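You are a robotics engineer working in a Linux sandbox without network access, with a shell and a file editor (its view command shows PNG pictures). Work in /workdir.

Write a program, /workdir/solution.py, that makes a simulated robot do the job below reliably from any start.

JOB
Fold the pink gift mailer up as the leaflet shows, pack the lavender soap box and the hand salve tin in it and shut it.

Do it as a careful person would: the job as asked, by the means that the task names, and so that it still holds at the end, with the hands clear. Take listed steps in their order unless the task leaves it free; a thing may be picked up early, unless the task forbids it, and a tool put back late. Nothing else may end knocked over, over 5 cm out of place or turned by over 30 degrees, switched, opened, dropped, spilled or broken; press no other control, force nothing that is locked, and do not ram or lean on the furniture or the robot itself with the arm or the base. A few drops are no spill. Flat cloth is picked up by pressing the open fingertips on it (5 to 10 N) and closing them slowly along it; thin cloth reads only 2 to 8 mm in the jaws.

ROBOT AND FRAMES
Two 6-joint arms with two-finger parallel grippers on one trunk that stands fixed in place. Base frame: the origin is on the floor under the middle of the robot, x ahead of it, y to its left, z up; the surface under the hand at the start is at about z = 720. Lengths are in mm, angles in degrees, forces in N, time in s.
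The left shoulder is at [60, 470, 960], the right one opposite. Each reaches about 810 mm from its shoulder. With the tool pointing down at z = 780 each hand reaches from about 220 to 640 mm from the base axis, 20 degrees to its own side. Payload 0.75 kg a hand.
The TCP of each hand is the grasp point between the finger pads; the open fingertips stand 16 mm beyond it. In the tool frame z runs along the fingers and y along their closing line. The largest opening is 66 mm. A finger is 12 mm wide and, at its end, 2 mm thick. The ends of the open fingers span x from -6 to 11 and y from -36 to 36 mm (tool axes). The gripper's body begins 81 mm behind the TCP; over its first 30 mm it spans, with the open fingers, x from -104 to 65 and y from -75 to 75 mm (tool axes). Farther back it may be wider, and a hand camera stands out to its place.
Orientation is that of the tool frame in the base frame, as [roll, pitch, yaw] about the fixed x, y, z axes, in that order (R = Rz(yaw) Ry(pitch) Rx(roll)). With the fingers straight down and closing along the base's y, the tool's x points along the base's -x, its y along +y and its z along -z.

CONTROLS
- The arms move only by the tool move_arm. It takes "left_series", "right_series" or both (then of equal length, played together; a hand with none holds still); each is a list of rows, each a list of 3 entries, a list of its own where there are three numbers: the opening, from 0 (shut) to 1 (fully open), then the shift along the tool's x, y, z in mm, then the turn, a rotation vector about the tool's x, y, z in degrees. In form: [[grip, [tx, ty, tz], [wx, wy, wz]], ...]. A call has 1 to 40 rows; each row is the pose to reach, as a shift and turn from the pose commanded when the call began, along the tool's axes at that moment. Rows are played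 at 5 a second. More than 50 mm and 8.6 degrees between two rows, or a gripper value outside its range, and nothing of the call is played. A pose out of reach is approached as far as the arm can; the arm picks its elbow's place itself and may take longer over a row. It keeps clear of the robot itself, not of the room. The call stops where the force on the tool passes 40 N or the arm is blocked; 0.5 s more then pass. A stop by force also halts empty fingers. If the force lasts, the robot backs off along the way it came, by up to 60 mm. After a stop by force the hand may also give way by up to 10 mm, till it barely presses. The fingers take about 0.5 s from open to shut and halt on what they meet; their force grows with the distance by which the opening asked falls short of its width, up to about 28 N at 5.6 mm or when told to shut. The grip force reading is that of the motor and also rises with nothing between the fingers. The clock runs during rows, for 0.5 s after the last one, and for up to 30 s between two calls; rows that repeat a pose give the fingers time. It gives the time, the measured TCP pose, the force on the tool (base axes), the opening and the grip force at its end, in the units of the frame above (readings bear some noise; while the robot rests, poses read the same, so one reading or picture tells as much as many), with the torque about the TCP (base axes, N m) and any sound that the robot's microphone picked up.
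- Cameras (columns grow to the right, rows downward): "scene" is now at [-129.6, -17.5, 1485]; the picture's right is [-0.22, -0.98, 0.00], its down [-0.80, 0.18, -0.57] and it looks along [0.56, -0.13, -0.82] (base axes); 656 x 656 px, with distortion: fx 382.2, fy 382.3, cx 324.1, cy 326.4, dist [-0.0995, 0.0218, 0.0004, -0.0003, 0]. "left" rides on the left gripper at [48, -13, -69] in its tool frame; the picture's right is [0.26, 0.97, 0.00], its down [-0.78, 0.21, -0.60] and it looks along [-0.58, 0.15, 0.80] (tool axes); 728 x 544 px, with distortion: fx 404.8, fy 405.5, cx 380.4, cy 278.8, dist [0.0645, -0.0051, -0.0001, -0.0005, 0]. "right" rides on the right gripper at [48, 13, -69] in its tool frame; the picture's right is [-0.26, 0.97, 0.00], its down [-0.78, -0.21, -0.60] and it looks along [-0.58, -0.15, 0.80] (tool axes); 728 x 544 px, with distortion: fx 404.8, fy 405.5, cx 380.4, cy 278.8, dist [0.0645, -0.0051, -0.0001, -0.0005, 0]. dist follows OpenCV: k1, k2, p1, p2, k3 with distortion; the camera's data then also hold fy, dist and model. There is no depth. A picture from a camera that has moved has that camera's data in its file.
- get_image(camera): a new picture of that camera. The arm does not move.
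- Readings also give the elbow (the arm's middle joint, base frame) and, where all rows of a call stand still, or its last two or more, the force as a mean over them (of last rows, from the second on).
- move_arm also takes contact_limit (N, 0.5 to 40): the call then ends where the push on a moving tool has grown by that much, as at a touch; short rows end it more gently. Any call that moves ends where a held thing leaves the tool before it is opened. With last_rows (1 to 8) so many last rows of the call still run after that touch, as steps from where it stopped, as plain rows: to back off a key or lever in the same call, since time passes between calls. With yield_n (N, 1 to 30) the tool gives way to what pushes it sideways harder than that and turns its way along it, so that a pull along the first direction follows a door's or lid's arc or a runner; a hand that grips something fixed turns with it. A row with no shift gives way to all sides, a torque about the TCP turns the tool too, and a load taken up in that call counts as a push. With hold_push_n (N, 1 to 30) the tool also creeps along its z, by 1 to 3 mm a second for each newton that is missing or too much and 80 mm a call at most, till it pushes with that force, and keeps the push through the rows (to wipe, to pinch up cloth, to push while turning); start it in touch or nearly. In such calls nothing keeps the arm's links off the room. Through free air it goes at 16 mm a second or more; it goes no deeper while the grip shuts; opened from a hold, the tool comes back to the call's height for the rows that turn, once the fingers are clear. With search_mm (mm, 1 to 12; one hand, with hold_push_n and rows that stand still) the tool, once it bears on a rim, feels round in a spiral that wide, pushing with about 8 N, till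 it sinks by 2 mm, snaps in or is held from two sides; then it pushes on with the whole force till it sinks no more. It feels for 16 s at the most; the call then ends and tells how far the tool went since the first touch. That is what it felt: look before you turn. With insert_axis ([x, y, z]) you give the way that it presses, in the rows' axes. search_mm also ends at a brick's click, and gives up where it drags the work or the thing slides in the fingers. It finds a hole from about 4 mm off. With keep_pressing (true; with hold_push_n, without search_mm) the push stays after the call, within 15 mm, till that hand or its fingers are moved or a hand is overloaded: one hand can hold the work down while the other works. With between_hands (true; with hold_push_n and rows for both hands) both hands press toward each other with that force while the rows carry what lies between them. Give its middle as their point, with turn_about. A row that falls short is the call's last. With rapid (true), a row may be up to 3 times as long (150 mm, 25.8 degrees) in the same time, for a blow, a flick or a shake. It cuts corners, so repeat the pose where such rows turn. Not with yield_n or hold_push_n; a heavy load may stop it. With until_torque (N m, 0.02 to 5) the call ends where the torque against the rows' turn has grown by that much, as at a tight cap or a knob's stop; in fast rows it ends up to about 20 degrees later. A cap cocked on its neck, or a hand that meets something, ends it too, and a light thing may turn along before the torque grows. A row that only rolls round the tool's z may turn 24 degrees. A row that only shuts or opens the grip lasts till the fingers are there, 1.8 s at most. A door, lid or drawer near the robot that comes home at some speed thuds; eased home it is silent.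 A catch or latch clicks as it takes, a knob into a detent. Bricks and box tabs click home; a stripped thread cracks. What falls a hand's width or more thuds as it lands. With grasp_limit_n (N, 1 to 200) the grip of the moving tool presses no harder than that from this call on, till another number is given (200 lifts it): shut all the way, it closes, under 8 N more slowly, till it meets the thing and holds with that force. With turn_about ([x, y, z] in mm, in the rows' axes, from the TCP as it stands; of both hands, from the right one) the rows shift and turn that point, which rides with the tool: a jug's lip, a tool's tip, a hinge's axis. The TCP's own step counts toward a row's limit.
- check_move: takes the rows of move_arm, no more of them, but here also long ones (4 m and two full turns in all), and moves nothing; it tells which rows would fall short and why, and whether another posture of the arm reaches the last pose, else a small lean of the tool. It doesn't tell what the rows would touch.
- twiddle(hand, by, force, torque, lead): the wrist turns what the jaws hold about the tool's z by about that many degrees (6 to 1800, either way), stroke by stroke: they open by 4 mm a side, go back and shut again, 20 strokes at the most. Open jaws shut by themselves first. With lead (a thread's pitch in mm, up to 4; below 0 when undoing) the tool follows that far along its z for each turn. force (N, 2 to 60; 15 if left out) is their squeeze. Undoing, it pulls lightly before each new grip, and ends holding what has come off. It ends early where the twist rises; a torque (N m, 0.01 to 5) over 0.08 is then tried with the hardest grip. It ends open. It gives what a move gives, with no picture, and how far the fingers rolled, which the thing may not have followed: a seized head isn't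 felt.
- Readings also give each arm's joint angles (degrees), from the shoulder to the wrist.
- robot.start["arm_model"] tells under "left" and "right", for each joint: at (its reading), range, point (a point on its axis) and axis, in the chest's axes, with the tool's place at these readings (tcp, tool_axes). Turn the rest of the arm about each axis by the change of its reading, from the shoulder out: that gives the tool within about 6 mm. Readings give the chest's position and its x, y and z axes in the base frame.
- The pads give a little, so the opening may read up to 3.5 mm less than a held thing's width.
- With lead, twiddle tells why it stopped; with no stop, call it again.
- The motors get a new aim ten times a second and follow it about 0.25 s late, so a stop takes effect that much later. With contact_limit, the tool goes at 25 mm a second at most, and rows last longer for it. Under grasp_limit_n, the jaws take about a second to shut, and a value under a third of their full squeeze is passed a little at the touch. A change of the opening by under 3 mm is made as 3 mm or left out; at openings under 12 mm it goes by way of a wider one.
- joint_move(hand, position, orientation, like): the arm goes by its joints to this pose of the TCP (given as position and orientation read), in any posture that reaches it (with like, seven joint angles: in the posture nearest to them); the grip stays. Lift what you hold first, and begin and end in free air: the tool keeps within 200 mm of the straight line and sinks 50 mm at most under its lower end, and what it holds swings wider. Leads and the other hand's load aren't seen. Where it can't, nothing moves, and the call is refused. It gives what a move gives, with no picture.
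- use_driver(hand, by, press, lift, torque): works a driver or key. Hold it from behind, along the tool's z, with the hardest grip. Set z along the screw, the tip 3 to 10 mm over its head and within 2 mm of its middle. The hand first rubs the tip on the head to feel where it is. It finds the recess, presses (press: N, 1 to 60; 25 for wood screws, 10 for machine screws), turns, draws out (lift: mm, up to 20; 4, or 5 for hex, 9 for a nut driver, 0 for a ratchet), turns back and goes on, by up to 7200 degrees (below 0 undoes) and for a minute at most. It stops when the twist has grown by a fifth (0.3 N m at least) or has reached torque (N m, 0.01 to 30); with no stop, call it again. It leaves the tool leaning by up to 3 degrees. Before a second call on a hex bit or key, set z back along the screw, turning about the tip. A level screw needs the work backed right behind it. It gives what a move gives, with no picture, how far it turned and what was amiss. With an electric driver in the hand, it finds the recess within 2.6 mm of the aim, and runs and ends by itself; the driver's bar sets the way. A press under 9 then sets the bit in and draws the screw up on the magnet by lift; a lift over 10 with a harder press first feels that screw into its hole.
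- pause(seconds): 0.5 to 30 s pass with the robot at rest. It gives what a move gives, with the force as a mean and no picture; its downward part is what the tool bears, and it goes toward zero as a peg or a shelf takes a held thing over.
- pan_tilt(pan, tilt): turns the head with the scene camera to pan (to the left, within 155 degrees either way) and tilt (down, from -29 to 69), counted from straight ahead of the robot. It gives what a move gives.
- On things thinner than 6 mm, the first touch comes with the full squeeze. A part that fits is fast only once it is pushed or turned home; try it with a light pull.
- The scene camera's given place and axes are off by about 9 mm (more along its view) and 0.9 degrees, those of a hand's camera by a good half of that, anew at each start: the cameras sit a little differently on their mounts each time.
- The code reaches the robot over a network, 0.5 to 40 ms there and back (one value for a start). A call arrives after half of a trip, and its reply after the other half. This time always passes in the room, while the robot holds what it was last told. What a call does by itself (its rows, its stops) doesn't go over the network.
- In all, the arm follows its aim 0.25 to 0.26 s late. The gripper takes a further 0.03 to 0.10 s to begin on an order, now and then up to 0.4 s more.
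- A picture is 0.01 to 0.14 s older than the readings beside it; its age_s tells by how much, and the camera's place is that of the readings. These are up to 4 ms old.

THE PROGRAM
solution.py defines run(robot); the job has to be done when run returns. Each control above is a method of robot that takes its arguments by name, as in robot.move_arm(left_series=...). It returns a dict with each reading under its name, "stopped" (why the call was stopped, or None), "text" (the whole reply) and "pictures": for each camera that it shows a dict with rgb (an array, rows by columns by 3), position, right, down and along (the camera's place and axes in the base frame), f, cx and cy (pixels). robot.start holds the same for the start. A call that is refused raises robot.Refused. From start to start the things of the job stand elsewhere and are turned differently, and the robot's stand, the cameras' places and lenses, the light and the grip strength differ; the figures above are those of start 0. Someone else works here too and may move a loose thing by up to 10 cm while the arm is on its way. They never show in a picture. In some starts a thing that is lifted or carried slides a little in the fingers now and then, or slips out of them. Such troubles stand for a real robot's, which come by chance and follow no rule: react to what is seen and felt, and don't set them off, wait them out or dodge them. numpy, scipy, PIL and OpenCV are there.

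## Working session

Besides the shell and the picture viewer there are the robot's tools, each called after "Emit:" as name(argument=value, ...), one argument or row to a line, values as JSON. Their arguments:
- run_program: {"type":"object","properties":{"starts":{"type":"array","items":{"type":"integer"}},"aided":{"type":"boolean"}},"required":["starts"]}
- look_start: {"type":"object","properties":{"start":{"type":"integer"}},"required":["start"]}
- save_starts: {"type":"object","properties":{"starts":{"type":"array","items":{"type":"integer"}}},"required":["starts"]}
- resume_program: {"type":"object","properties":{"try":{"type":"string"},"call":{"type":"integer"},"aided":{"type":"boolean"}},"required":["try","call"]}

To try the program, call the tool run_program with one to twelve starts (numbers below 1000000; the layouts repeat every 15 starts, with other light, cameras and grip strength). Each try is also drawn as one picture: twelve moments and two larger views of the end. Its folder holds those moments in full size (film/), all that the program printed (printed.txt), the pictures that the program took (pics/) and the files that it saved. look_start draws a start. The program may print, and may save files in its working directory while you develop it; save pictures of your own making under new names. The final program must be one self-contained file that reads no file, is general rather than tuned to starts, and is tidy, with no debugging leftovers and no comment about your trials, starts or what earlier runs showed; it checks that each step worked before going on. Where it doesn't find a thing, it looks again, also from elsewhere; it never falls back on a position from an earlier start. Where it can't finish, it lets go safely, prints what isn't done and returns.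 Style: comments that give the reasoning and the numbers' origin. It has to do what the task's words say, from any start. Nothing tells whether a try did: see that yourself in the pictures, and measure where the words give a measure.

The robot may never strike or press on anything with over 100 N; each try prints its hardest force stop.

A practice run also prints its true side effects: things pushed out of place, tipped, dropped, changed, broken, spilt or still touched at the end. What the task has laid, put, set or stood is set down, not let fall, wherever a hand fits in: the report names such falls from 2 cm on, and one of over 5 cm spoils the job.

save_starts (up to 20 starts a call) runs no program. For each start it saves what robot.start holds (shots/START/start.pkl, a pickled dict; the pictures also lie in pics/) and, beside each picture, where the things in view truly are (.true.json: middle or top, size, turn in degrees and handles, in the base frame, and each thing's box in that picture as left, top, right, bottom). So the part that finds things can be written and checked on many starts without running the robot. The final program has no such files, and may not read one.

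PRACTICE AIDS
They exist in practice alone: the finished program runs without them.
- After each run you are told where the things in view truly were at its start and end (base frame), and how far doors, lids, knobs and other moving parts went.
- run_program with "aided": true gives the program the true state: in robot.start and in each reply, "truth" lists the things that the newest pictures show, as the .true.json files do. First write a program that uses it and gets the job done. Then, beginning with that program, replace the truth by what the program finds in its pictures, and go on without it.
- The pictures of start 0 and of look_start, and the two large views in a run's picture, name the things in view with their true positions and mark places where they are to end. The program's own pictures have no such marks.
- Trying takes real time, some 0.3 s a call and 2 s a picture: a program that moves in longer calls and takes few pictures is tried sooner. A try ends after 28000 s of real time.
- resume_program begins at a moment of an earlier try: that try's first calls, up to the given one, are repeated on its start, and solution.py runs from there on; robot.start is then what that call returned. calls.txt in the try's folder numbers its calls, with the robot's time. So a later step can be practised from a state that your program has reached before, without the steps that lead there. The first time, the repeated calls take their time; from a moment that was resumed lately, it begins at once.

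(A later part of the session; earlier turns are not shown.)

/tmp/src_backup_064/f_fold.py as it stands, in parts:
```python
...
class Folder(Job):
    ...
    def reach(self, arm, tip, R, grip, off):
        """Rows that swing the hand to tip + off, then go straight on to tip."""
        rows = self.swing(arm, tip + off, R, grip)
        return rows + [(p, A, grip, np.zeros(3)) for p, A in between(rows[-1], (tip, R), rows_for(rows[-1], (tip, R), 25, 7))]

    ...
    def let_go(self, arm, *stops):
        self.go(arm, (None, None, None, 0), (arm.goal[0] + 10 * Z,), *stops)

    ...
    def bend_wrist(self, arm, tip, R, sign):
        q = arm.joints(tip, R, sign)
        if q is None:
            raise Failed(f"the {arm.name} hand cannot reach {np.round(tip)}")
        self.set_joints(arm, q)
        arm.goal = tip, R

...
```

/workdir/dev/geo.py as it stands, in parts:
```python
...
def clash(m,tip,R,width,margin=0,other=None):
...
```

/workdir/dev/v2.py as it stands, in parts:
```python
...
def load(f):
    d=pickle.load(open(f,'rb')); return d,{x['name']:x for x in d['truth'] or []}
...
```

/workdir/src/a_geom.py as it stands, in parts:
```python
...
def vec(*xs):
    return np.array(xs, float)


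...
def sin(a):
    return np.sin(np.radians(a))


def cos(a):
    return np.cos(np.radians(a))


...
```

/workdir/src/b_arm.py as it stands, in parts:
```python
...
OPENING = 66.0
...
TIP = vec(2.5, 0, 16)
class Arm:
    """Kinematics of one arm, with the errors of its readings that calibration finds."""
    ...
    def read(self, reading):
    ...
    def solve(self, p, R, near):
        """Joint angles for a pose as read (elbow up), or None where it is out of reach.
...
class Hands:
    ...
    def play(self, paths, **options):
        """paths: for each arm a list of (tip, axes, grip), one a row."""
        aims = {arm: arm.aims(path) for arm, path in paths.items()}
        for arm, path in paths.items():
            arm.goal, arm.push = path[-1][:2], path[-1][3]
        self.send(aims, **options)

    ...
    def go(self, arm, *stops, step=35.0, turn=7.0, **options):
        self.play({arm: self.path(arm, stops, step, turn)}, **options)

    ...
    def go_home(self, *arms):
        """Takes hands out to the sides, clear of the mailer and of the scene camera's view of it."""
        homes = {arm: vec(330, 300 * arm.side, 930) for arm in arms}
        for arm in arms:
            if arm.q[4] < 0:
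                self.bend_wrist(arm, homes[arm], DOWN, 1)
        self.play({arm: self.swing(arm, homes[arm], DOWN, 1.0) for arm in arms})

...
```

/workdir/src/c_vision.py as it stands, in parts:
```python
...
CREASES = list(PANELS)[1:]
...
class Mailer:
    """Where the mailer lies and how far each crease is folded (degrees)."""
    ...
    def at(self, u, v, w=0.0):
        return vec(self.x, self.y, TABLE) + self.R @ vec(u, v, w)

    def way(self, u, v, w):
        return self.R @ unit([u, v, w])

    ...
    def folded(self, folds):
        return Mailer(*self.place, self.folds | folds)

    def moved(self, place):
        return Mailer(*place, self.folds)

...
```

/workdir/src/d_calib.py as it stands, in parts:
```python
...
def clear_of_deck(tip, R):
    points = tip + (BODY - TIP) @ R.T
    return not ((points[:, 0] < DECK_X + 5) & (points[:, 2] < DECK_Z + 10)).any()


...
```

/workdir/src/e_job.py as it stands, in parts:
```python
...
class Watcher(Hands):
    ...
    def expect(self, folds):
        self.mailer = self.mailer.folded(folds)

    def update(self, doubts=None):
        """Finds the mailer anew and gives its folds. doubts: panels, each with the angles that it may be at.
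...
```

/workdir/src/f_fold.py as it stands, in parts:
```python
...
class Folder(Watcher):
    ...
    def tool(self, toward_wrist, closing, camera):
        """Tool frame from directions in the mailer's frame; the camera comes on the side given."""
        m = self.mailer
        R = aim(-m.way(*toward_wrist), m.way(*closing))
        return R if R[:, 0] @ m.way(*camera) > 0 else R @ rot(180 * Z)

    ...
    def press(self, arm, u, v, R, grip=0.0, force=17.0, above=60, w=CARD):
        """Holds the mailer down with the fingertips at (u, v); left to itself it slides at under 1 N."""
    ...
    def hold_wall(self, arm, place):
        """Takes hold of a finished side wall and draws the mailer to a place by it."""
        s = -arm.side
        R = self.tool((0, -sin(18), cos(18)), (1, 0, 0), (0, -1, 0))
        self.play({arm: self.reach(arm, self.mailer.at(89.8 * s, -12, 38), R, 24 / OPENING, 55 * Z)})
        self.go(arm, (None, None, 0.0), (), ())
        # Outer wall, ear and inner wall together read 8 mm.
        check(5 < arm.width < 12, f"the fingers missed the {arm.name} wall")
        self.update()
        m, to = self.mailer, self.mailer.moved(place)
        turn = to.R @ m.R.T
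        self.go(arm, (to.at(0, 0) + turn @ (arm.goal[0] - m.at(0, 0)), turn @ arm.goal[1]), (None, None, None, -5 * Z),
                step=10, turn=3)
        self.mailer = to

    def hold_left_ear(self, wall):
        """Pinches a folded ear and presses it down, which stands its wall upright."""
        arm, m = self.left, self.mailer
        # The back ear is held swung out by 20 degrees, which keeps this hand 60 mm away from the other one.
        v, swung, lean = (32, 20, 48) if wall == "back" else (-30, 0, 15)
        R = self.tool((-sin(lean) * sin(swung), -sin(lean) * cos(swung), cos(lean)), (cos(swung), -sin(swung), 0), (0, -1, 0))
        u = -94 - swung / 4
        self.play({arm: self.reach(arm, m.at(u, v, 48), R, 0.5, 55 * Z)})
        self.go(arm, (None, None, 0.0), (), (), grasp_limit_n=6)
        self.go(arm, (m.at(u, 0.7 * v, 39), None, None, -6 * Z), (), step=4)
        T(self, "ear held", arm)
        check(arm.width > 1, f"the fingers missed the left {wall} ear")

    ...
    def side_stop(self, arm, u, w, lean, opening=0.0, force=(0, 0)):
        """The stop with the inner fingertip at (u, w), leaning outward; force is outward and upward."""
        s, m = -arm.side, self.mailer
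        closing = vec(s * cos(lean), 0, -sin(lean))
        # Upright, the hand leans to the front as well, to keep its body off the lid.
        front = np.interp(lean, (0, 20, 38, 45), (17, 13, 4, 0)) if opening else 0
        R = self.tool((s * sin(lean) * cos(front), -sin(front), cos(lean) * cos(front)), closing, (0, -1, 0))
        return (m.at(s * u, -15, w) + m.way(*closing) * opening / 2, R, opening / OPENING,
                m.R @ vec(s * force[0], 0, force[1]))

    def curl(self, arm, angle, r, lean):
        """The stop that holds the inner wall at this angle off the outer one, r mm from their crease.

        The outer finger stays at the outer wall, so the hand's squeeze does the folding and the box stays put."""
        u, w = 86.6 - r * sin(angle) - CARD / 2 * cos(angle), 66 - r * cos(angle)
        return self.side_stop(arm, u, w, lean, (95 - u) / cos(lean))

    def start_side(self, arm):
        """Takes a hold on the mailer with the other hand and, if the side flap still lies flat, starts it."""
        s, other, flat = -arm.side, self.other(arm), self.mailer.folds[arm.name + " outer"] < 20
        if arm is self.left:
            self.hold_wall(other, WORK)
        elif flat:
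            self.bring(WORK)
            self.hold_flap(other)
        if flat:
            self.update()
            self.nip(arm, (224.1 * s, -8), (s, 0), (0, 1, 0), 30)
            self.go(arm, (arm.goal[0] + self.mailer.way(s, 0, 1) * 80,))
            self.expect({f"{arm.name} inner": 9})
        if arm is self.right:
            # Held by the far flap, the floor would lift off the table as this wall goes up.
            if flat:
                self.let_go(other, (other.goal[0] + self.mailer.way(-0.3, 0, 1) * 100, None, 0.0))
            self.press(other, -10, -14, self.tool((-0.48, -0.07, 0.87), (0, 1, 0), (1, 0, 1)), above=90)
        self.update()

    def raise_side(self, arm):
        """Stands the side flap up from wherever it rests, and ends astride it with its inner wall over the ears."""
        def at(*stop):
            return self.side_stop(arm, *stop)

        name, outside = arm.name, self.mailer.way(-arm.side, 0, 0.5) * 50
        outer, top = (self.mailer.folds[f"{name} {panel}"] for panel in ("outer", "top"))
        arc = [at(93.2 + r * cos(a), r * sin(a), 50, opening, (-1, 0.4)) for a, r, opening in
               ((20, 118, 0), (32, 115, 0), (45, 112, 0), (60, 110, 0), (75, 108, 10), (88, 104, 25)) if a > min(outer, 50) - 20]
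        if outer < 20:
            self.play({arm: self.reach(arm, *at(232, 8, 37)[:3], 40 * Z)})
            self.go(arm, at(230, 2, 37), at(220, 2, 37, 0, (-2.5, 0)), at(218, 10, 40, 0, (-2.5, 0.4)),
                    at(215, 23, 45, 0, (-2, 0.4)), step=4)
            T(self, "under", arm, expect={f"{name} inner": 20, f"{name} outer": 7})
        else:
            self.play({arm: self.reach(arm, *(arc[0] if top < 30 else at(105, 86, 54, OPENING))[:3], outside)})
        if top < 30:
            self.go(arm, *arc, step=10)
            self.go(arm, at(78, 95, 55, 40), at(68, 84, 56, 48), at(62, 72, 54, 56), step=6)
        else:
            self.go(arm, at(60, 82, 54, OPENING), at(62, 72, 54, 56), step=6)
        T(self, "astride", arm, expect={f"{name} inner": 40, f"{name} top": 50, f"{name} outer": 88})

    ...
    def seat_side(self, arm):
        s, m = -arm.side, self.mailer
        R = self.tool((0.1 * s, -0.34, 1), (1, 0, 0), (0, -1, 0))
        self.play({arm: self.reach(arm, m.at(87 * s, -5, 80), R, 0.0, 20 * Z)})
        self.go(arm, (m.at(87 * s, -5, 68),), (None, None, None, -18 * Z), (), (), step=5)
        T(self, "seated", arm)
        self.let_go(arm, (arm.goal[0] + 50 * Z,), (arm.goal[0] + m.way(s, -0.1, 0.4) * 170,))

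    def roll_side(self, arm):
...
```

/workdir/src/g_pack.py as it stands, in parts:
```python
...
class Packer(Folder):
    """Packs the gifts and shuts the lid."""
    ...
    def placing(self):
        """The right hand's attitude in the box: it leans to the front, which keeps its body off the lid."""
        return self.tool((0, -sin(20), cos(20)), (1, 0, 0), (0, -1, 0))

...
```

```bash
cd /workdir && cat dev/core.py; cat > /tmp/t1.py <<'E'
import sys,pickle,glob,numpy as np
src=''.join(open(f).read() for f in sorted(glob.glob('/workdir/src/[a-y]_*.py')))+open('/workdir/dev/geo.py').read()
exec(src); np.set_printoptions(precision=0,suppress=True,linewidth=200)
n,st,arms=pickle.load(open('/workdir/runs/068_start0/state_lears.pk','rb'))
j=Packer.__new__(Packer); j.arms=j.left,j.right=(Arm.__new__(Arm),Arm.__new__(Arm))
for a,d in zip(j.arms,arms): a.__dict__.update(d); a.errors=a.errors*0
j.mailer=Mailer(402,15,-90,{'back':92,'front':90,'lid':1})
def side_stop(self, arm, u, w, lean, opening=0.0, force=(0, 0)):
    s, m = -arm.side, self.mailer
    closing = vec(s * cos(lean), 0, -sin(lean))
    front = np.interp(lean, *FR) if opening else 0
    R = self.tool((s * sin(lean) * cos(front), -sin(front), cos(lean) * cos(front)), closing, (0, -1, 0))
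    return (m.at(s * u, V0, w) + m.way(*closing) * opening / 2, R, opening / OPENING, m.R @ vec(s * force[0], 0, force[1]))
Packer.side_stop=side_stop
for FR,V0 in ((((0,20,38,45),(17,13,4,0)),-15),(((0,40,54),(22,22,0)),-22),(((0,44,54),(22,20,0)),-22),(((0,54),(22,20)),-22)):
  for arm in j.arms:
    print(FR,V0,arm.name); q=1
    stops=[j.side_stop(arm,*k) for k in ((218,10,40),(93.2+110*.5,95,50),(121,104,50,10),(97,104,50,25),(78,95,55,40),(68,84,56,48),(62,72,54,56))]+[j.curl(arm,*g) for g in ((75, 28, 48),(68,30,43), (60, 32, 38),(52,36,30), (45, 40, 22), (32, 48, 9), (22, 50, 3),(7,42,0),(0,46,0))]
    for tip,R,g,_ in stops:
        q=arm.solve(tip-R@TIP,R,q); print('  ',q,[c for c in clash(j.mailer,tip,R,66*g,15) if not c.startswith('f')],clear_of_deck(tip,R))
E
python3 /tmp/t1.py
```

```text
"""the sources without the harness, for offline tests"""
import glob,pickle,json,numpy as np
exec(''.join(open(f).read() for f in sorted(glob.glob('/workdir/src/[a-y]_*.py'))))
np.set_printoptions(precision=2,suppress=True,linewidth=220)
def shot(n):
    st=pickle.load(open(f'/workdir/shots/{n}/start.pkl','rb')); t=json.load(open(f'/workdir/shots/{n}/pics/000_scene.true.json'))
    t=t if isinstance(t,list) else t.get('things',t)
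    return st,{x['name']:x for x in t}
((0, 20, 38, 45), (17, 13, 4, 0)) -15 left
   [ 17.  35. 121.  77.  39. -52.] [] True
   [ 23.  27. 119.  81.  46. -43.] [] True
   [ 27.  27. 116.  81.  44. -40.] [] True
   [ 29.  29. 114.  83.  42. -39.] [] True
   [ 30.  34. 113.  93.  45. -49.] [] True
   [ 31.  37. 112.  96.  46. -52.] [] True
   [ 32.  39. 111.  96.  44. -52.] [] True
   [ 33.  39. 109.  89.  38. -44.] ['d405/left wing:7'] True
   [ 35.  37. 108.  82.  33. -36.] ['d405/left wing:0'] True
   [ 38.  36. 109.  76.  27. -28.] ['d405/left wing:-6'] True
   [ 42.  34. 107.  55.  19.  -6.] ['d405/left wing:-9'] True
   [ 46.  34. 105.  20.  17.  31.] ['d405/lid:10', 'd405/left wing:-9'] True
   [ 52.  37.  98. -13.  29.  64.] ['d405/lid:-11', 'd405/tuck:-7', 'd405/left wing:-8'] True
   [ 54.  39.  95. -20.  35.  69.] ['d405/lid:-9', 'd405/tuck:-9', 'd405/left wing:-7'] True
   [ 54.  39.  94. -22.  39.  70.] ['d405/lid:-6', 'd405/tuck:-8', 'd405/left wing:-3'] True
   [ 54.  39.  95. -23.  38.  71.] ['d405/lid:-7', 'd405/tuck:-7', 'd405/left wing:-5'] True
((0, 20, 38, 45), (17, 13, 4, 0)) -15 right
   [ 21.  36. 119.  79.  38. -49.] [] True
   [ 27.  28. 116.  82.  43. -40.] [] True
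   [ 31.  29. 113.  82.  42. -37.] [] True
   [ 33.  31. 110.  83.  40. -36.] [] True
   [ 34.  36. 109.  94.  43. -46.] [] True
   [ 34.  39. 108.  97.  44. -49.] [] True
   [ 35.  41. 107.  96.  42. -48.] [] True
   [ 37.  40. 105.  88.  36. -40.] ['d405/right wing:7'] True
   [ 39.  39. 104.  80.  32. -31.] ['d405/right wing:0'] True
   [ 41.  38. 104.  72.  26. -21.] ['d405/right wing:-6'] True
   [ 45.  37. 102.  48.  20.   5.] ['d405/right wing:-9'] True
   [49. 37. 99. 14. 20. 39.] ['d405/lid:10', 'd405/right wing:-9'] True
   [ 54.  40.  91. -13.  33.  65.] ['d405/lid:-11', 'd405/tuck:-7', 'd405/right wing:-8'] True
   [ 56.  43.  88. -19.  39.  70.] ['d405/lid:-9', 'd405/tuck:-9', 'd405/right wing:-7'] True
   [ 56.  42.  87. -21.  43.  71.] ['d405/lid:-6', 'd405/tuck:-8', 'd405/right wing:-3'] True
   [ 56.  43.  88. -21.  42.  71.] ['d405/lid:-7', 'd405/tuck:-7', 'd405/right wing:-5'] True
((0, 40, 54), (22, 22, 0)) -22 left
   [ 17.  35. 122.  79.  39. -54.] [] True
   [ 24.  26. 120.  82.  45. -44.] [] True
   [ 29.  24. 123.  94.  38. -50.] [] True
   [ 32.  26. 120.  96.  36. -50.] [] True
   [ 30.  33. 115.  94.  45. -50.] [] True
   [ 31.  37. 113.  97.  46. -53.] [] True
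   [ 32.  38. 112.  97.  44. -53.] ['d405/left wing:14'] True
   [ 37.  36. 117. 113.  32. -64.] ['d405/left wing:9'] True
   [ 43.  34. 120. 135.  23. -81.] ['d405/left wing:15'] True
   [ 47.  33. 120. 155.  17. -99.] [] True
   [  49.   32.  116.  166.    5. -111.] [] True
   [ 51.  33. 112. 140.  -7. -86.] [] True
   [ 55.  36. 103. 147. -25. -95.] ['d405/tuck:7'] True
   [ 56.  38.  99. 148. -32. -97.] ['d405/lid:14', 'd405/tuck:7'] True
   [ 57.  38.  98. 148. -36. -98.] ['d405/tuck:7'] True
   [ 57.  38.  99. 147. -35. -98.] ['d405/lid:14', 'd405/tuck:7'] True
((0, 40, 54), (22, 22, 0)) -22 right
   [ 22.  36. 120.  81.  37. -51.] [] True
   [ 28.  27. 117.  83.  43. -41.] [] True
   [ 33.  26. 119.  95.  35. -47.] [] True
   [ 36.  28. 116.  97.  34. -47.] [] True
   [ 34.  35. 111.  95.  43. -47.] [] True
   [ 35.  38. 109.  99.  43. -50.] [] True
   [ 36.  40. 108.  98.  42. -50.] ['d405/right wing:14'] True
   [ 41.  38. 112. 113.  29. -61.] ['d405/right wing:9'] True
   [ 46.  35. 115. 135.  20. -78.] ['d405/right wing:15'] True
   [  50.   35.  115.  158.   13. -100.] [] True
   [  52.   35.  110.  198.    2. -140.] [] True
   [ 54.  35. 106. 147. -10. -90.] [] True
   [ 57.  39.  96. 150. -28. -97.] ['d405/tuck:7'] True
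   [ 58.  41.  92. 150. -36. -98.] ['d405/lid:14', 'd405/tuck:7'] True
   [ 59.  41.  91. 150. -40. -99.] ['d405/tuck:7'] True
   [ 59.  41.  92. 150. -39. -99.] ['d405/lid:14', 'd405/tuck:7'] True
((0, 44, 54), (22, 20, 0)) -22 left
   [ 17.  35. 122.  79.  39. -54.] [] True
   [ 24.  26. 120.  82.  45. -44.] [] True
   [ 30.  24. 124.  97.  37. -53.] [] True
   [ 32.  26. 122. 100.  35. -53.] [] True
   [ 30.  33. 115.  94.  45. -50.] [] True
   [ 31.  37. 113.  97.  46. -53.] [] True
   [ 32.  38. 112.  97.  44. -53.] ['d405/left wing:14'] True
   [ 38.  35. 119. 121.  31. -71.] ['d405/left wing:10'] True
   [ 44.  33. 121. 146.  23. -91.] [] True
   [ 46.  33. 119. 146.  16. -91.] [] True
   [ 48.  32. 116. 142.   4. -87.] [] True
   [ 51.  33. 111. 152.  -7. -98.] [] True
   [ 55.  36. 103. 149. -25. -97.] ['d405/lid:14', 'd405/tuck:6'] True
   [ 56.  38.  99. 148. -32. -97.] ['d405/lid:14', 'd405/tuck:6'] True
   [ 57.  38.  98. 148. -36. -98.] ['d405/tuck:7'] True
   [ 57.  38.  99. 147. -35. -98.] ['d405/lid:14', 'd405/tuck:7'] True
((0, 44, 54), (22, 20, 0)) -22 right
   [ 22.  36. 120.  81.  37. -51.] [] True
   [ 28.  27. 117.  83.  43. -41.] [] True
   [ 34.  25. 120.  99.  34. -50.] [] True
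   [ 36.  28. 118. 100.  32. -50.] [] True
   [ 34.  35. 111.  95.  43. -47.] [] True
   [ 35.  38. 109.  99.  43. -50.] [] True
   [ 36.  40. 108.  98.  42. -50.] ['d405/right wing:14'] True
   [ 42.  37. 114. 121.  28. -68.] ['d405/right wing:10'] True
   [ 47.  35. 116. 148.  20. -90.] [] True
   [ 49.  35. 114. 147.  13. -89.] [] True
   [ 51.  35. 110. 110.   1. -52.] [] True
   [ 54.  35. 105. 154. -11. -98.] [] True
   [ 57.  39.  96. 151. -29. -98.] ['d405/lid:14', 'd405/tuck:6'] True
   [ 58.  41.  92. 150. -36. -99.] ['d405/lid:14', 'd405/tuck:6'] True
   [ 59.  41.  91. 150. -40. -99.] ['d405/tuck:7'] True
   [ 59.  41.  92. 150. -39. -99.] ['d405/lid:14', 'd405/tuck:7'] True
((0, 54), (22, 20)) -22 left
   [ 17.  35. 122.  79.  39. -54.] [] True
   [ 24.  26. 120.  82.  45. -44.] [] True
   [ 35.  21. 131. 131.  31. -80.] [] True
   [ 38.  24. 129. 135.  30. -82.] [] True
   [ 39.  30. 127. 141.  38. -86.] [] True
   [ 39.  33. 126. 144.  40. -89.] [] True
   [ 40.  35. 124. 145.  39. -90.] [] True
   [ 42.  35. 123. 147.  31. -92.] [] True
   [ 44.  33. 121. 147.  23. -92.] [] True
   [ 46.  33. 119. 147.  16. -92.] [] True
   [ 49.  32. 116. 147.   4. -92.] [] True
   [ 51.  33. 111. 150.  -7. -96.] [] True
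   [ 55.  36. 103. 148. -25. -96.] ['d405/lid:15', 'd405/tuck:6'] True
   [ 56.  38.  99. 148. -32. -97.] ['d405/lid:14', 'd405/tuck:6'] True
   [ 57.  38.  98. 148. -36. -98.] ['d405/tuck:7'] True
   [ 57.  38.  99. 147. -35. -98.] ['d405/lid:14', 'd405/tuck:7'] True
((0, 54), (22, 20)) -22 right
   [ 22.  36. 120.  81.  37. -51.] [] True
   [ 28.  27. 117.  83.  43. -41.] [] True
   [ 40.  23. 127. 135.  28. -80.] [] True
   [ 42.  26. 124. 138.  27. -81.] [] True
   [ 43.  31. 123. 144.  35. -86.] [] True
   [ 43.  35. 121. 147.  37. -88.] [] True
   [ 44.  37. 120. 148.  35. -89.] [] True
   [ 46.  37. 118. 149.  27. -91.] [] True
   [ 48.  35. 116. 149.  20. -91.] [] True
   [ 49.  35. 114. 149.  13. -91.] [] True
   [ 51.  35. 110. 129.   1. -72.] [] True
   [ 54.  35. 105. 153. -11. -97.] [] True
   [ 57.  39.  96. 151. -29. -97.] ['d405/lid:15', 'd405/tuck:6'] True
   [ 58.  41.  92. 150. -36. -98.] ['d405/lid:14', 'd405/tuck:6'] True
   [ 59.  41.  91. 150. -40. -99.] ['d405/tuck:7'] True
   [ 59.  41.  92. 150. -39. -99.] ['d405/lid:14', 'd405/tuck:7'] True
```

```bash
cd /workdir && grep -H -E "curl 22|squeezed:|astride" runs/0[4-7]*/printed.txt | grep -v -E "runs/07[78]" | sed 's/printed.txt//; s/runs\///' | cut -c1-215 | tail -70
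```

```text
045_start5/:[160] squeezed: rT=85 | off [-5.5 -0.1] -0.7 tilt 1 z 723.0 | r miss [-8 8 14] F [ 0 -1 3] w 14 d405/tuck:0 f-/right outer:-1 f-/right top:0 f+/right inner:-0
046_start5/:[168] squeezed: rO=90 rT=68 rI=112 | off [ 0.5 -4.4] -0.4 tilt 1 z 723.0 | r miss [0 0 3] F [-2 1 -2] w 8 f-/right outer:-1 f+/right top:1 f-/right top:1 f+/right inner:-0
051_start5/:[151] curl 22: rT=88 rI=71 | off [-3. -0.8] -0.0 | r miss [-3 1 2] F [ 1 -1 3] w 27 f-/right outer:-0 f+/right inner:1
051_start5/:[156] squeezed: | off [ 2.3 -3.6] 0.3 tilt 1 z 725.0 | r miss [ 2 -2 -0] F [-2 1 0] w 8 f-/right outer:-1 f-/right top:0 f+/right inner:-0
053_start5/:[190] curl 22: lI=61 | off [ 5.3 -2.9] -5.4 | l miss [ 3 1 -2] F [-3 -1 3] w 28 f-/front:-0 f+/left outer:0 f+/left top:0 f-/left inner:0
053_start5/:[194] squeezed: | off [-0.1 3.3] -0.8 | l miss [-0 -1 -0] F [ 4 2 -0] w 8 f+/left outer:-1 f+/left top:0 f-/left inner:-0
054_start5/:[227] tuck squeezed: lid=3 tuck=48 | off [-3. 1.1] -0.4 tilt 6 z 727.0 | r miss [-7 12 42] F [ 8 -8 23] w 0
054_start5/:[234] right wing squeezed: | off [-32.5 37.9] 7.7 tilt 1 z 723.0 | r miss [-1 0 -6] F [ 2 -4 2] w 0
054_start5/:[240] left wing squeezed: lid=-1 rW=-5 | off [ 2.3 12.9] 6.2 | l miss [-7 9 1] F [-6 -3 4] w 3 f+/lid:-1 f-/lid:-1 f-/left wing:-4
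055_start5/:[228] tuck squeezed: tuck=172 lW=-2 | off [3.2 1.4] 0.0 | r miss [-4 -3 -1] F [ 7 -6 5] w 7 f+/lid:-0 f-/tuck:-1 d405/right wing:1
055_start5/:[236] right wing squeezed: B=90 rW=172 | off [-0.8 -0.2] -0.2 | r miss [ 0 -0 -5] F [ 7 -6 4] w 7 f-/lid:-0 f+/right wing:-0
055_start5/:[243] left wing squeezed: lW=172 | off [-2. 1.] -0.4 | l miss [-3 3 -0] F [-6 -5 4] w 7 f+/lid:1 f-/left wing:-1
057_start5/:[229] tuck squeezed: B=90 tuck=172 lW=-0 | off [2.6 3.2] 0.4 | r miss [-3 0 -3] F [ 4 -3 4] w 7 f+/lid:-1 f-/tuck:-1
057_start5/:[238] right wing squeezed: rW=172 | off [-0.2 -0.2] 0.3 | r miss [ 0 -0 -4] F [ 5 -6 4] w 7 f-/lid:-0 f+/right wing:-1
057_start5/:[246] left wing squeezed: lW=172 | off [-1. 1.8] -0.3 | l miss [-2 3 0] F [-4 -4 3] w 7 f+/lid:1 f-/left wing:-1
059_start5/:[225] right wing squeezed: rW=172 lW=1 | off [-0.6 1.2] -0.2 | r miss [ 0 -0 -4] F [ 6 -6 5] w 7 f-/lid:0 f+/right wing:-1
059_start5/:[233] left wing squeezed: lW=172 | off [0.8 2.4] -0.5 | l miss [-4 2 0] F [-5 -5 4] w 6 f+/lid:-0 f+/left wing:0 f-/left wing:-1
064_start2/:[164] curl 22: rO=89 rT=95 rI=62 | off [-3.4 0.3] 0.4 | r miss [-3 -0 2] F [ 3 -2 3] w 28 f-/right outer:0 f+/right inner:-0
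064_start2/:[167] squeezed: | off [1.3 0.5] 0.3 tilt 1 z 725.0 | r miss [ 1 1 -1] F [-2 2 0] w 8 f-/right outer:-0 f-/right top:1 f+/right inner:-1
064_start2/:[201] curl 22: lI=61 | off [ 5.8 -2.8] -4.0 | l miss [ 4 -1 -2] F [-2 -2 3] w 28 f+/left outer:-0 f+/left top:0 f-/left inner:-0
064_start2/:[204] squeezed: | off [-1.6 2. ] -0.9 tilt 1 z 724.0 | l miss [-1 -1 -0] F [ 4 2 -0] w 8 f+/left outer:-1 f+/left top:-0 f-/left inner:-0
064_start2/:[235] right wing squeezed: B=90 rW=172 lW=-1 | off [0. 1.] -0.6 tilt 1 z 722.0 | r miss [ 4 1 -5] F [ 7 -6 4] w 6 f+/right wing:-2
064_start2/:[243] left wing squeezed: lW=172 | off [0.2 0.9] -0.0 | l miss [-2 -0 0] F [-6 -6 4] w 6 f+/lid:-0 f-/left wing:-1
068_start0/:[175] curl 22: rbe=89 rO=89 rT=70 rI=88 | off [-5.7 -1. ] 1.1 | r miss [-3 1 2] F [ 2 -2 2] w 28 f+/right inner:-1
068_start0/:[178] squeezed: B=83 rO=90 rT=67 rI=113 | off [-0.4 -2.1] 0.7 tilt 2 z 725.0 | r miss [ 1 -0 -1] F [-4 3 1] w 8 f-/right outer:1 f+/right top:-0 f+/right inner:-2
068_start3/:[168] curl 22: B=84 rbe=89 rO=89 rT=89 rI=70 | off [-4.9 -1.7] 2.1 | r miss [-3 0 2] F [ 3 -3 3] w 28 f+/right inner:-0
068_start3/:[171] squeezed: rO=90 rT=70 rI=110 | off [ 0.4 -0.6] 0.8 | r miss [ 2 -1 -0] F [-1 1 -0] w 8 f-/right outer:1 f+/right top:-0 f+/right inner:-2
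068_start3/:[205] curl 22: rT=87 lO=89 lT=98 lI=63 | off [ 5.3 -10.3] -8.6 | l miss [ 2 -0 -3] F [-2 -2 2] w 27 d405/lid:-1 d405/tuck:-1 f+/left outer:-2 f+/left top:-2 f-/left inner:-1
068_start3/:[208] squeezed: lT=76 lI=104 | off [-1.2 3.8] 0.4 | l miss [-1 0 -0] F [3 2 0] w 8 f+/left outer:-1 f+/left top:1 f-/left top:1 f-/left inner:-1
068_start3/:[263] right wing squeezed: B=90 lid=-7 tuck=3 rW=15 | off [-25.7 -15.5] -9.6 tilt 1 z 722.0 | r miss [-0 0 -6] F [ 1 -3 1] w 0
068_start3/:[288] right wing squeezed: B=90 lid=0 tuck=0 rI=95 rW=172 | off [-0.6 -1.2] -0.3 | r miss [ 2 2 -5] F [ 5 -5 3] w 7 f-/lid:1 f+/right wing:-1
068_start3/:[299] left wing squeezed: lW=172 | off [-0.8 0.1] 0.0 | l miss [-3 0 0] F [-7 -6 5] w 7 f+/lid:-0 f+/left wing:1 f-/left wing:-0
069_start0/:[175] curl 22: rbe=89 rO=89 rT=72 rI=87 | off [-4.8 -0.7] 1.0 | r miss [-3 1 1] F [ 3 -2 3] w 28 f+/right inner:-1
069_start0/:[178] squeezed: B=83 rO=90 rT=68 rI=112 | off [ 0.2 -2.9] 0.7 tilt 2 z 725.0 | r miss [ 2 -1 -1] F [-3 1 -0] w 8 f-/right outer:1 f+/right top:-0 f+/right inner:-2
072_start0/:[180] astride: F=84 B=83 rfe=90 lfe=81 lbe=81 rO=90 rT=68 rI=112 rW=1 | off [ 0.4 -2.7] 0.3 tilt 3 z 725.0 | l miss [-0 -3 -7] F [-2 -2 1] w 36 d405/lid:-11 d405/tuck:-1 d405/left wing:-11 | r miss [ 2 -
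072_start0/:astride 180 F=84.4 B=82.7 rfe=89.6 rO=90.0 rT=67.5 rI=112.5 w 9.2 tip [ 91.6 -13.   28.2] F [-2.  2.  1.] lean [-0.2 -0.2  0.2] tilt 3
073_start0/:[175] curl 22: B=79 rfe=89 rbe=89 rO=89 rT=57 rI=99 | off [-7.8 -0.4] -0.2 | r miss [-6 1 6] F [ 1 -3 4] w 29 f+/right inner:-1
073_start0/:[177] squeezed: B=81 rO=90 rT=58 rI=121 | off [-1.2 -4.6] 1.1 tilt 1 z 724.0 | r miss [ 1 -1 -1] F [-3 2 -4] w 8 f+/right front ear:0 f+/right top:-1 f+/right inner:-2
074_start0/:[169] curl 22: B=83 rbe=89 rO=89 rT=81 rI=79 | off [-5.1 -2.8] 0.6 | r miss [-2 -1 2] F [ 3 -3 2] w 27 f+/right inner:-1
074_start0/:[173] squeezed: rO=90 rT=70 rI=110 | off [-1.1 -2.2] 0.8 tilt 1 z 725.0 | r miss [ 0 -0 -1] F [-5 1 1] w 8 f-/right outer:1 f+/right top:0 f+/right inner:-2
075_start0/:[167] astride: rfe=90 rbe=92 rO=90 rT=43 rI=32 | off [-2.4 0.2] 0.1 | r miss [-1 1 5] F [ 2 -1 5] w 57 f+/right inner:1
075_start0/:[177] curl 22: lbe=89 rO=89 rT=98 rI=63 rW=1 | off [-4.7 4.9] 4.3 | r miss [ 5 20 11] F [ 8 -1 11] w 29 d405/lid:-1 f+/right inner:-2 d405/right wing:-3
075_start0/:[179] squeezed: lbe=86 rT=96 rI=65 lO=4 rW=-0 | off [-0.1 0.4] 2.1 tilt 3 z 727.0 | r miss [-5 12 14] F [-6 5 3] w 20 d405/lid:1 d405/tuck:-8 f-/right outer:-0 f-/right top:0
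076_start0/:[167] astride: rfe=90 rbe=92 rO=90 rT=43 rI=33 | off [-2.3 -0.2] 0.1 | r miss [-1 1 5] F [ 1 -2 5] w 57 f+/right inner:1
076_start0/:[175] curl 22: F=91 B=83 lbe=80 rT=73 rI=88 | off [-6.9 1. ] 0.9 | r miss [-2 0 2] F [ 2 -2 2] w 28 f+/right inner:-1
076_start0/:[178] squeezed: lfe=82 lbe=75 rT=70 rI=111 lO=2 | off [ 0.9 -0.8] 0.6 tilt 2 z 725.0 | r miss [ 2 -2 -2] F [-2 1 0] w 8 f-/right outer:1 f+/right top:0 f+/right inner:-2
```

```bash
cd /workdir && python3 - <<'E'
s=open('/tmp/t1.py').read()
s=s[:s.index('for FR,V0 in')]+'''
j.mailer=j.mailer.folded({k:90 for k in CREASES if 'ear' in k})
for FR,V0 in ((((0,15,30,56),(22,28,34,30)),-10),):
 for place in ((402,15,-90),(410,25,-97),(394,5,-83)):
  j.mailer=j.mailer.moved(place)
  for arm in j.arms:
    print(FR,V0,arm.name,place); q=-1
    stops=[j.side_stop(arm,*k) for k in ((230,2,37),(218,10,40),(93.2+110*.5,95,50),(121,104,50,10),(97,104,50,25),(78,95,55,40),(62,72,54,56))]+[j.curl(arm,*g) for g in ((75, 28, 48), (60, 32, 38),(52,36,30), (45, 40, 22), (32, 48, 9), (22, 50, 3),(0,46,0))]
    for tip,R,g,_ in stops:
        q=arm.solve(tip-R@TIP,R,q); print('  ',q,[c for c in clash(j.mailer,tip,R,66*g,10) if not c.startswith('f') or 'front:' in c or 'back:' in c],clear_of_deck(tip,R)or 'DECK')
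'''
open('/tmp/t2.py','w').write(s)
E
python3 /tmp/t2.py | sed 's/True//'
```

```text
((0, 15, 30, 56), (22, 28, 34, 30)) -10 left (402, 15, -90)
   [  16.   36.  120. -107.  -37.  131.] [] 
   [  16.   36.  120. -104.  -39.  129.] [] 
   [  23.   27.  118. -100.  -46.  138.] [] 
   [ 40.  22. 134. -18. -33.  75.] [] 
   [ 43.  25. 131. -14. -33.  74.] [] 
   [ 43.  31. 129. -16. -40.  77.] [] 
   [ 45.  37. 126. -12. -42.  74.] [] 
   [ 47.  36. 124.  -5. -36.  67.] [] 
   [ 51.  35. 121.  13. -24.  48.] ['f-/front:8'] 
   [ 54.  34. 118.  39. -19.  21.] ['f-/front:4'] 
   [ 54.  34. 113.  81. -13. -25.] ['f-/front:4'] 
   [ 55.  37. 103. 138. -24. -86.] ['f-/front:2', 'd405/tuck:6'] 
   [ 56.  39.  98. 146. -32. -96.] ['f+/front:10', 'f-/front:1', 'd405/lid:6', 'd405/tuck:1', 'd405/left wing:8'] 
   [  55.   39.   97.  148.  -36. -100.] ['f+/front:8', 'f-/front:2', 'd405/lid:3', 'd405/tuck:-2', 'd405/left wing:5'] 
((0, 15, 30, 56), (22, 28, 34, 30)) -10 right (402, 15, -90)
   [  21.   37.  118. -105.  -36.  134.] [] 
   [  21.   37.  117. -102.  -38.  132.] [] 
   [ 27.  29. 115. -99. -44. 140.] [] 
   [ 44.  24. 129. -13. -30.  73.] [] 
   [ 47.  27. 126.  -9. -29.  72.] [] 
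   [ 47.  32. 124. -11. -37.  76.] [] 
   [ 49.  38. 121.  -8. -39.  73.] [] 
   [ 51.  38. 119.  -0. -32.  65.] [] 
   [ 54.  37. 116.  21. -22.  43.] ['f+/front:8'] 
   [ 56.  37. 112.  52. -17.  10.] ['f+/front:4'] 
   [ 57.  37. 107.  97. -15. -39.] ['f+/front:4'] 
   [ 57.  40.  96. 142. -28. -89.] ['f+/front:1', 'd405/tuck:6'] 
   [ 58.  42.  91. 149. -36. -98.] ['f+/front:1', 'f-/front:10', 'd405/lid:6', 'd405/tuck:1', 'd405/right wing:8'] 
   [  57.   42.   90.  150.  -40. -101.] ['f+/front:2', 'f-/front:8', 'd405/lid:3', 'd405/tuck:-2', 'd405/right wing:5'] 
((0, 15, 30, 56), (22, 28, 34, 30)) -10 left (410, 25, -97)
   [  13.   40.  108. -121.  -45.  138.] [] 
   [  13.   40.  108. -118.  -46.  136.] [] 
   [  19.   32.  108. -111.  -53.  142.] [] 
   [ 32.  24. 129. -42. -34.  88.] [] 
   [ 35.  26. 127. -38. -33.  86.] [] 
   [ 36.  32. 125. -36. -41.  86.] [] 
   [ 38.  37. 123. -31. -42.  82.] [] 
   [ 40.  37. 122. -25. -35.  76.] [] 
   [ 44.  35. 120. -12. -24.  62.] ['f-/front:8'] 
   [ 47.  34. 118.  10. -16.  39.] ['f-/front:4'] 
   [ 49.  34. 113.  55.  -7.  -9.] ['f-/front:4'] 
   [  51.   36.  104.  142.  -19. -100.] ['f-/front:2', 'd405/tuck:6'] 
   [  52.   38.   99.  148.  -27. -108.] ['f+/front:10', 'f-/front:1', 'd405/lid:6', 'd405/tuck:1', 'd405/left wing:8'] 
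   [  52.   38.   98.  149.  -31. -111.] ['f+/front:8', 'f-/front:2', 'd405/lid:3', 'd405/tuck:-2', 'd405/left wing:5'] 
((0, 15, 30, 56), (22, 28, 34, 30)) -10 right (410, 25, -97)
   [ 25.  34. 124. -90. -31. 128.] [] 
   [ 25.  34. 124. -86. -33. 125.] [] 
   [ 31.  26. 119. -87. -37. 137.] [] 
   [ 51.  25. 128.  10. -30.  61.] [] 
   [ 53.  27. 125.  13. -29.  59.] [] 
   [ 53.  33. 123.   7. -36.  67.] [] 
   [ 54.  39. 119.   9. -37.  66.] [] 
   [ 55.  39. 116.  18. -31.  56.] [] 
   [ 58.  38. 112.  44. -23.  28.] ['f+/front:8'] 
   [ 60.  38. 108.  74. -21.  -4.] ['f+/front:4'] 
   [ 59.  39. 102. 108. -21. -43.] ['f+/front:4'] 
   [ 59.  42.  91. 142. -34. -82.] ['f+/front:1', 'd405/tuck:6'] 
   [ 59.  45.  85. 149. -42. -91.] ['f+/front:1', 'f-/front:10', 'd405/lid:6', 'd405/tuck:1', 'd405/right wing:8'] 
   [ 59.  45.  84. 151. -45. -95.] ['f+/front:2', 'f-/front:8', 'd405/lid:3', 'd405/tuck:-2', 'd405/right wing:5'] 
((0, 15, 30, 56), (22, 28, 34, 30)) -10 left (394, 5, -83)
   [ 21.  33. 130. -87. -32. 120.] [] 
   [ 22.  33. 130. -84. -35. 119.] [] 
   [ 28.  23. 126. -85. -39. 132.] [] 
   [ 49.  22. 136.   7. -34.  64.] [] 
   [ 51.  24. 132.  10. -33.  62.] [] 
   [ 52.  30. 130.   5. -41.  69.] [] 
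   [ 53.  36. 127.   7. -42.  67.] [] 
   [ 55.  36. 124.  15. -36.  59.] [] 
   [ 57.  35. 120.  37. -26.  36.] ['f-/front:8'] 
   [ 59.  35. 116.  63. -23.   8.] ['f-/front:4'] 
   [ 59.  35. 111.  95. -20. -29.] ['f-/front:4'] 
   [ 59.  38. 101. 137. -30. -76.] ['f-/front:2', 'd405/tuck:6'] 
   [ 59.  40.  95. 146. -37. -87.] ['f+/front:10', 'f-/front:1', 'd405/lid:6', 'd405/tuck:1', 'd405/left wing:8'] 
   [ 59.  40.  95. 148. -40. -91.] ['f+/front:8', 'f-/front:2', 'd405/lid:3', 'd405/tuck:-2', 'd405/left wing:5'] 
((0, 15, 30, 56), (22, 28, 34, 30)) -10 right (394, 5, -83)
   [  18.   39.  110. -118.  -42.  138.] [] 
   [  18.   39.  110. -114.  -44.  136.] [] 
   [  24.   31.  109. -108.  -50.  142.] [] 
   [ 38.  25. 128. -34. -32.  84.] [] 
   [ 41.  27. 126. -30. -31.  82.] [] 
   [ 41.  32. 124. -29. -39.  83.] [] 
   [ 43.  38. 121. -24. -40.  80.] [] 
   [ 46.  38. 120. -18. -33.  73.] [] 
   [ 49.  36. 118.  -3. -22.  57.] ['f+/front:8'] 
   [ 52.  35. 115.  24. -15.  29.] ['f+/front:4'] 
   [ 53.  35. 110.  79.  -9. -29.] ['f+/front:4'] 
   [ 55.  38. 100. 143. -22. -98.] ['f+/front:1', 'd405/tuck:6'] 
   [  56.   40.   95.  149.  -31. -105.] ['f+/front:1', 'f-/front:10', 'd405/lid:6', 'd405/tuck:1', 'd405/right wing:8'] 
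   [  56.   40.   94.  150.  -34. -108.] ['f+/front:2', 'f-/front:8', 'd405/lid:3', 'd405/tuck:-2', 'd405/right wing:5'] 
```

```bash
cd /workdir && python3 - <<'E'
p='src/f_fold.py'; s=open(p).read()
def rep(a,b):
    global s
    assert s.count(a)==1,(s.count(a),a); s=s.replace(a,b)
rep('''        # Upright, the hand leans to the front as well, to keep its body off the lid.
        front = np.interp(lean, (0, 20, 38, 45), (17, 13, 4, 0)) if opening else 0
        R = self.tool((s * sin(lean) * cos(front), -sin(front), cos(lean) * cos(front)), closing, (0, -1, 0))
        return (m.at(s * u, -15, w) + m.way(*closing) * opening / 2, R, opening / OPENING,
                m.R @ vec(s * force[0], 0, force[1]))
''','''        # Over the box the hand leans to the front as well: by 22 degrees to keep its body off the lid, and by
        # more where it would otherwise point along the forearm, so that the wrist had to whirl round.
        front = np.interp(lean, (0, 9, 22, 38, 56), (22, 27, 36, 36, 26)) * min(opening / 20, 1) if lean else 22
        up = vec(s * sin(lean), 0, cos(lean))
        R = self.tool(up * cos(front) - Y * sin(front), closing, (0, -1, 0))
        tip = m.at(*vec(s * u, -11, w) + closing * opening / 2 + up * 6 * sin(front))
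        return tip, R, opening / OPENING, m.R @ vec(s * force[0], 0, force[1])
''')
rep('''        v, swung, lean = (32, 20, 48) if wall == "back" else (-30, 0, 15)''','''        v, swung, lean, grip = (32, 20, 48, 0.5) if wall == "back" else (-30, 0, 15, 0.7)''')
rep('''        u = -94 - swung / 4
        self.play({arm: self.reach(arm, m.at(u, v, 48), R, 0.5, 55 * Z)})''','''        u = -90.5 - 0.42 * swung
        self.play({arm: self.reach(arm, m.at(u, v, 48), R, grip, 55 * Z)})''')
rep('''            self.go(arm, (arm.goal[0] + self.mailer.way(s, 0, 1) * 80,))
            self.expect({f"{arm.name} inner": 9})
''','''            self.go(arm, (arm.goal[0] + self.mailer.way(s, 0, 1) * 80,))
            self.go_home(arm)
            self.expect({f"{arm.name} inner": 9})
''')
rep('''            self.press(other, -10, -14, self.tool((-0.48, -0.07, 0.87), (0, 1, 0), (1, 0, 1)), above=90)
        self.update()
''','''            self.press(other, -10, -14, self.tool((-0.48, -0.07, 0.87), (0, 1, 0), (1, 0, 1)), above=90)
        # Only with the wrist bent backward do the joints' ranges last for the whole roll.
        self.bend_wrist(arm, *self.side_stop(arm, 260, 150, 45)[:2], -1)
        self.update()
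''')
rep('''            self.go(arm, at(60, 82, 54, OPENING), at(62, 72, 54, 56), step=6)
''','''            # The outer finger rights the wall, and the inner one then keeps it so by bearing on the inner wall.
            self.go(arm, at(60, 84, 54, OPENING), at(57, 78, 45, 53, (-2, 0)), self.curl(arm, 75, 28, 48), step=6)
''')
rep('''        R = self.tool((0.1 * s, -0.34, 1), (1, 0, 0), (0, -1, 0))''','''        R = self.tool((0.1 * s, -0.45, 1), (1, 0, 0), (0, -1, 0))''')
rep('''        self.let_go(arm, (arm.goal[0] + 50 * Z,), (arm.goal[0] + m.way(s, -0.1, 0.4) * 170,))
''','''        self.let_go(arm, (arm.goal[0] + 50 * Z,), (arm.goal[0] + m.way(s, -0.1, 0.4) * 170,))
''')
rep('''        R = self.tool((0, -sin(18), cos(18)), (1, 0, 0), (0, -1, 0))''','''        R = self.tool((0, -sin(23), cos(23)), (1, 0, 0), (0, -1, 0))''')
open(p,'w').write(s)
p='src/g_pack.py'; s=open(p).read()
rep('(0, -sin(20), cos(20))','(0, -sin(22), cos(22))')
open(p,'w').write(s)
E
cat > /tmp/t3.py <<'E'
s=open('/tmp/t1.py').read(); exec(s[:s.index('def side_stop')])
j.mailer=j.mailer.folded({k:90 for k in CREASES if 'ear' in k})
for place in ((402,15,-90),(410,25,-97)):
  j.mailer=j.mailer.moved(place)
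  for arm in j.arms:
    print(arm.name,place); q=-1
    stops=[j.side_stop(arm,*k) for k in ((260,150,45),(230,2,37),(93.2+110*.5,95,50),(121,104,50,10),(97,104,50,25),(78,95,55,40),(62,72,54,56))]+[j.curl(arm,*g) for g in ((75, 28, 48), (60, 32, 38),(52,36,30), (45, 40, 22),(39,44,16), (32, 48, 9), (22, 50, 3),(0,46,0))]
    R=j.tool((-0.1*arm.side,-.45,1),(1,0,0),(0,-1,0)); stops+=[(j.mailer.at(-87*arm.side,-5,68),R,0,0),(j.mailer.at(-87*arm.side,-5,68)+j.mailer.way(-arm.side,-.1,.4)*100,R,0,0),(j.mailer.at(-87*arm.side,-5,68)+j.mailer.way(-arm.side,-.1,.4)*170,R,0,0)]
    for tip,R,g,_ in stops:
        q=arm.solve(tip-R@TIP,R,q); print('  ',q,[c for c in clash(j.mailer,tip,R,66*g,6) if not c.startswith('f') or 'front:' in c or 'back:' in c],clear_of_deck(tip,R)or 'DECK')
E
python3 /tmp/t3.py | sed 's/True//'
```

```text
left (402, 15, -90)
   [   7.   13.  123. -121.  -55.  147.] [] 
   [  16.   36.  120. -107.  -37.  131.] [] 
   [  23.   27.  118. -100.  -46.  137.] [] 
   [ 31.  23. 126. -69. -33. 116.] [] 
   [ 42.  24. 131. -19. -32.  77.] [] 
   [ 41.  30. 128. -25. -39.  83.] [] 
   [ 43.  36. 125. -20. -40.  79.] [] 
   [ 47.  36. 124.  -7. -35.  68.] [] 
   [ 52.  35. 122.  20. -28.  43.] [] 
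   [ 54.  34. 119.  42. -22.  19.] ['f-/front:4'] 
   [ 57.  34. 115.  72. -20. -13.] ['f-/front:2'] 
   [ 56.  35. 110. 103. -18. -48.] ['f-/front:1'] 
   [ 56.  36. 104. 134. -24. -82.] ['f-/front:1'] 
   [ 56.  38.  98. 145. -32. -95.] ['f-/front:1', 'd405/tuck:2'] 
   [  55.   38.   97.  148.  -36. -100.] ['f-/front:3', 'd405/lid:5', 'd405/tuck:-1'] 
   [  54.   31.  101.  149.  -33. -103.] ['d405/tuck:2'] 
   [  47.   16.  119.  150.  -28. -110.] [] 
   [  39.    5.  129.  155.  -26. -122.] [] 
right (402, 15, -90)
   [  12.   14.  121. -119.  -52.  150.] [] 
   [  21.   37.  118. -105.  -36.  134.] [] 
   [ 27.  29. 115. -98. -44. 140.] [] 
   [ 36.  25. 122. -67. -30. 118.] [] 
   [ 46.  26. 126. -14. -29.  76.] [] 
   [ 45.  32. 124. -21. -36.  83.] [] 
   [ 47.  37. 121. -16. -37.  79.] [] 
   [ 50.  37. 119.  -3. -32.  67.] [] 
   [ 55.  37. 117.  28. -25.  37.] [] 
   [ 57.  36. 113.  53. -20.   9.] ['f+/front:4'] 
   [ 59.  37. 108.  84. -20. -24.] ['f+/front:1'] 
   [ 58.  38. 104. 113. -21. -57.] ['f+/front:1'] 
   [ 58.  40.  97. 138. -28. -85.] ['f+/front:1'] 
   [ 58.  42.  91. 148. -36. -97.] ['f+/front:1', 'd405/tuck:2'] 
   [  57.   42.   90.  150.  -40. -101.] ['f+/front:3', 'd405/lid:5', 'd405/tuck:-1'] 
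   [  56.   35.   94.  151.  -37. -103.] ['d405/tuck:2'] 
   [  50.   19.  114.  150.  -31. -108.] [] 
   [  43.    8.  124.  154.  -29. -117.] [] 
left (410, 25, -97)
   [   5.   21.  109. -128.  -64.  148.] [] 
   [  13.   40.  109. -121.  -44.  138.] [] 
   [  19.   32.  108. -111.  -53.  142.] [] 
   [ 26.  26. 119. -87. -39. 124.] [] 
   [ 34.  26. 127. -43. -33.  90.] [] 
   [ 34.  31. 124. -45. -40.  93.] [] 
   [ 36.  37. 122. -39. -41.  87.] [] 
   [ 39.  36. 122. -28. -35.  78.] [] 
   [ 46.  35. 122.  -3. -27.  55.] [] 
   [ 48.  34. 119.  15. -19.  35.] ['f-/front:4'] 
   [ 51.  34. 116.  48. -15.  -0.] ['f-/front:2'] 
   [ 51.  34. 111.  95. -12. -50.] ['f-/front:1'] 
   [ 52.  36. 105. 137. -19. -94.] ['f-/front:1'] 
   [  52.   38.  100.  147.  -27. -107.] ['f-/front:1', 'd405/tuck:2'] 
   [  52.   38.   98.  150.  -31. -111.] ['f-/front:3', 'd405/lid:5', 'd405/tuck:-1'] 
   [  50.   31.  102.  153.  -29. -117.] ['d405/tuck:2'] 
   [  41.   17.  117.  159.  -24. -130.] [] 
   [  32.    8.  124.  168.  -24. -146.] [] 
right (410, 25, -97)
   [  17.    9.  130. -112.  -44.  151.] [] 
   [ 25.  34. 124. -89. -31. 127.] [] 
   [ 31.  26. 120. -87. -37. 137.] [] 
   [ 41.  24. 124. -47. -25. 108.] [] 
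   [ 52.  26. 125.   9. -28.  63.] [] 
   [ 50.  32. 123.  -2. -34.  74.] [] 
   [ 52.  38. 120.   2. -36.  71.] [] 
   [ 55.  38. 117.  16. -31.  57.] [] 
   [ 59.  38. 113.  49. -27.  24.] [] 
   [ 61.  38. 108.  74. -24.  -3.] ['f+/front:4'] 
   [ 62.  39. 103.  98. -26. -31.] ['f+/front:1'] 
   [ 61.  40.  98. 120. -28. -56.] ['f+/front:1'] 
   [ 60.  42.  92. 140. -34. -79.] ['f+/front:1'] 
   [ 60.  44.  86. 148. -42. -91.] ['f+/front:1', 'd405/tuck:2'] 
   [ 59.  44.  85. 151. -45. -95.] ['f+/front:3', 'd405/lid:5', 'd405/tuck:-1'] 
   [ 58.  37.  89. 150. -42. -95.] ['d405/tuck:2'] 
   [ 54.  20. 112. 148. -36. -96.] [] 
   [  49.    8.  124.  149.  -34. -101.] [] 
```

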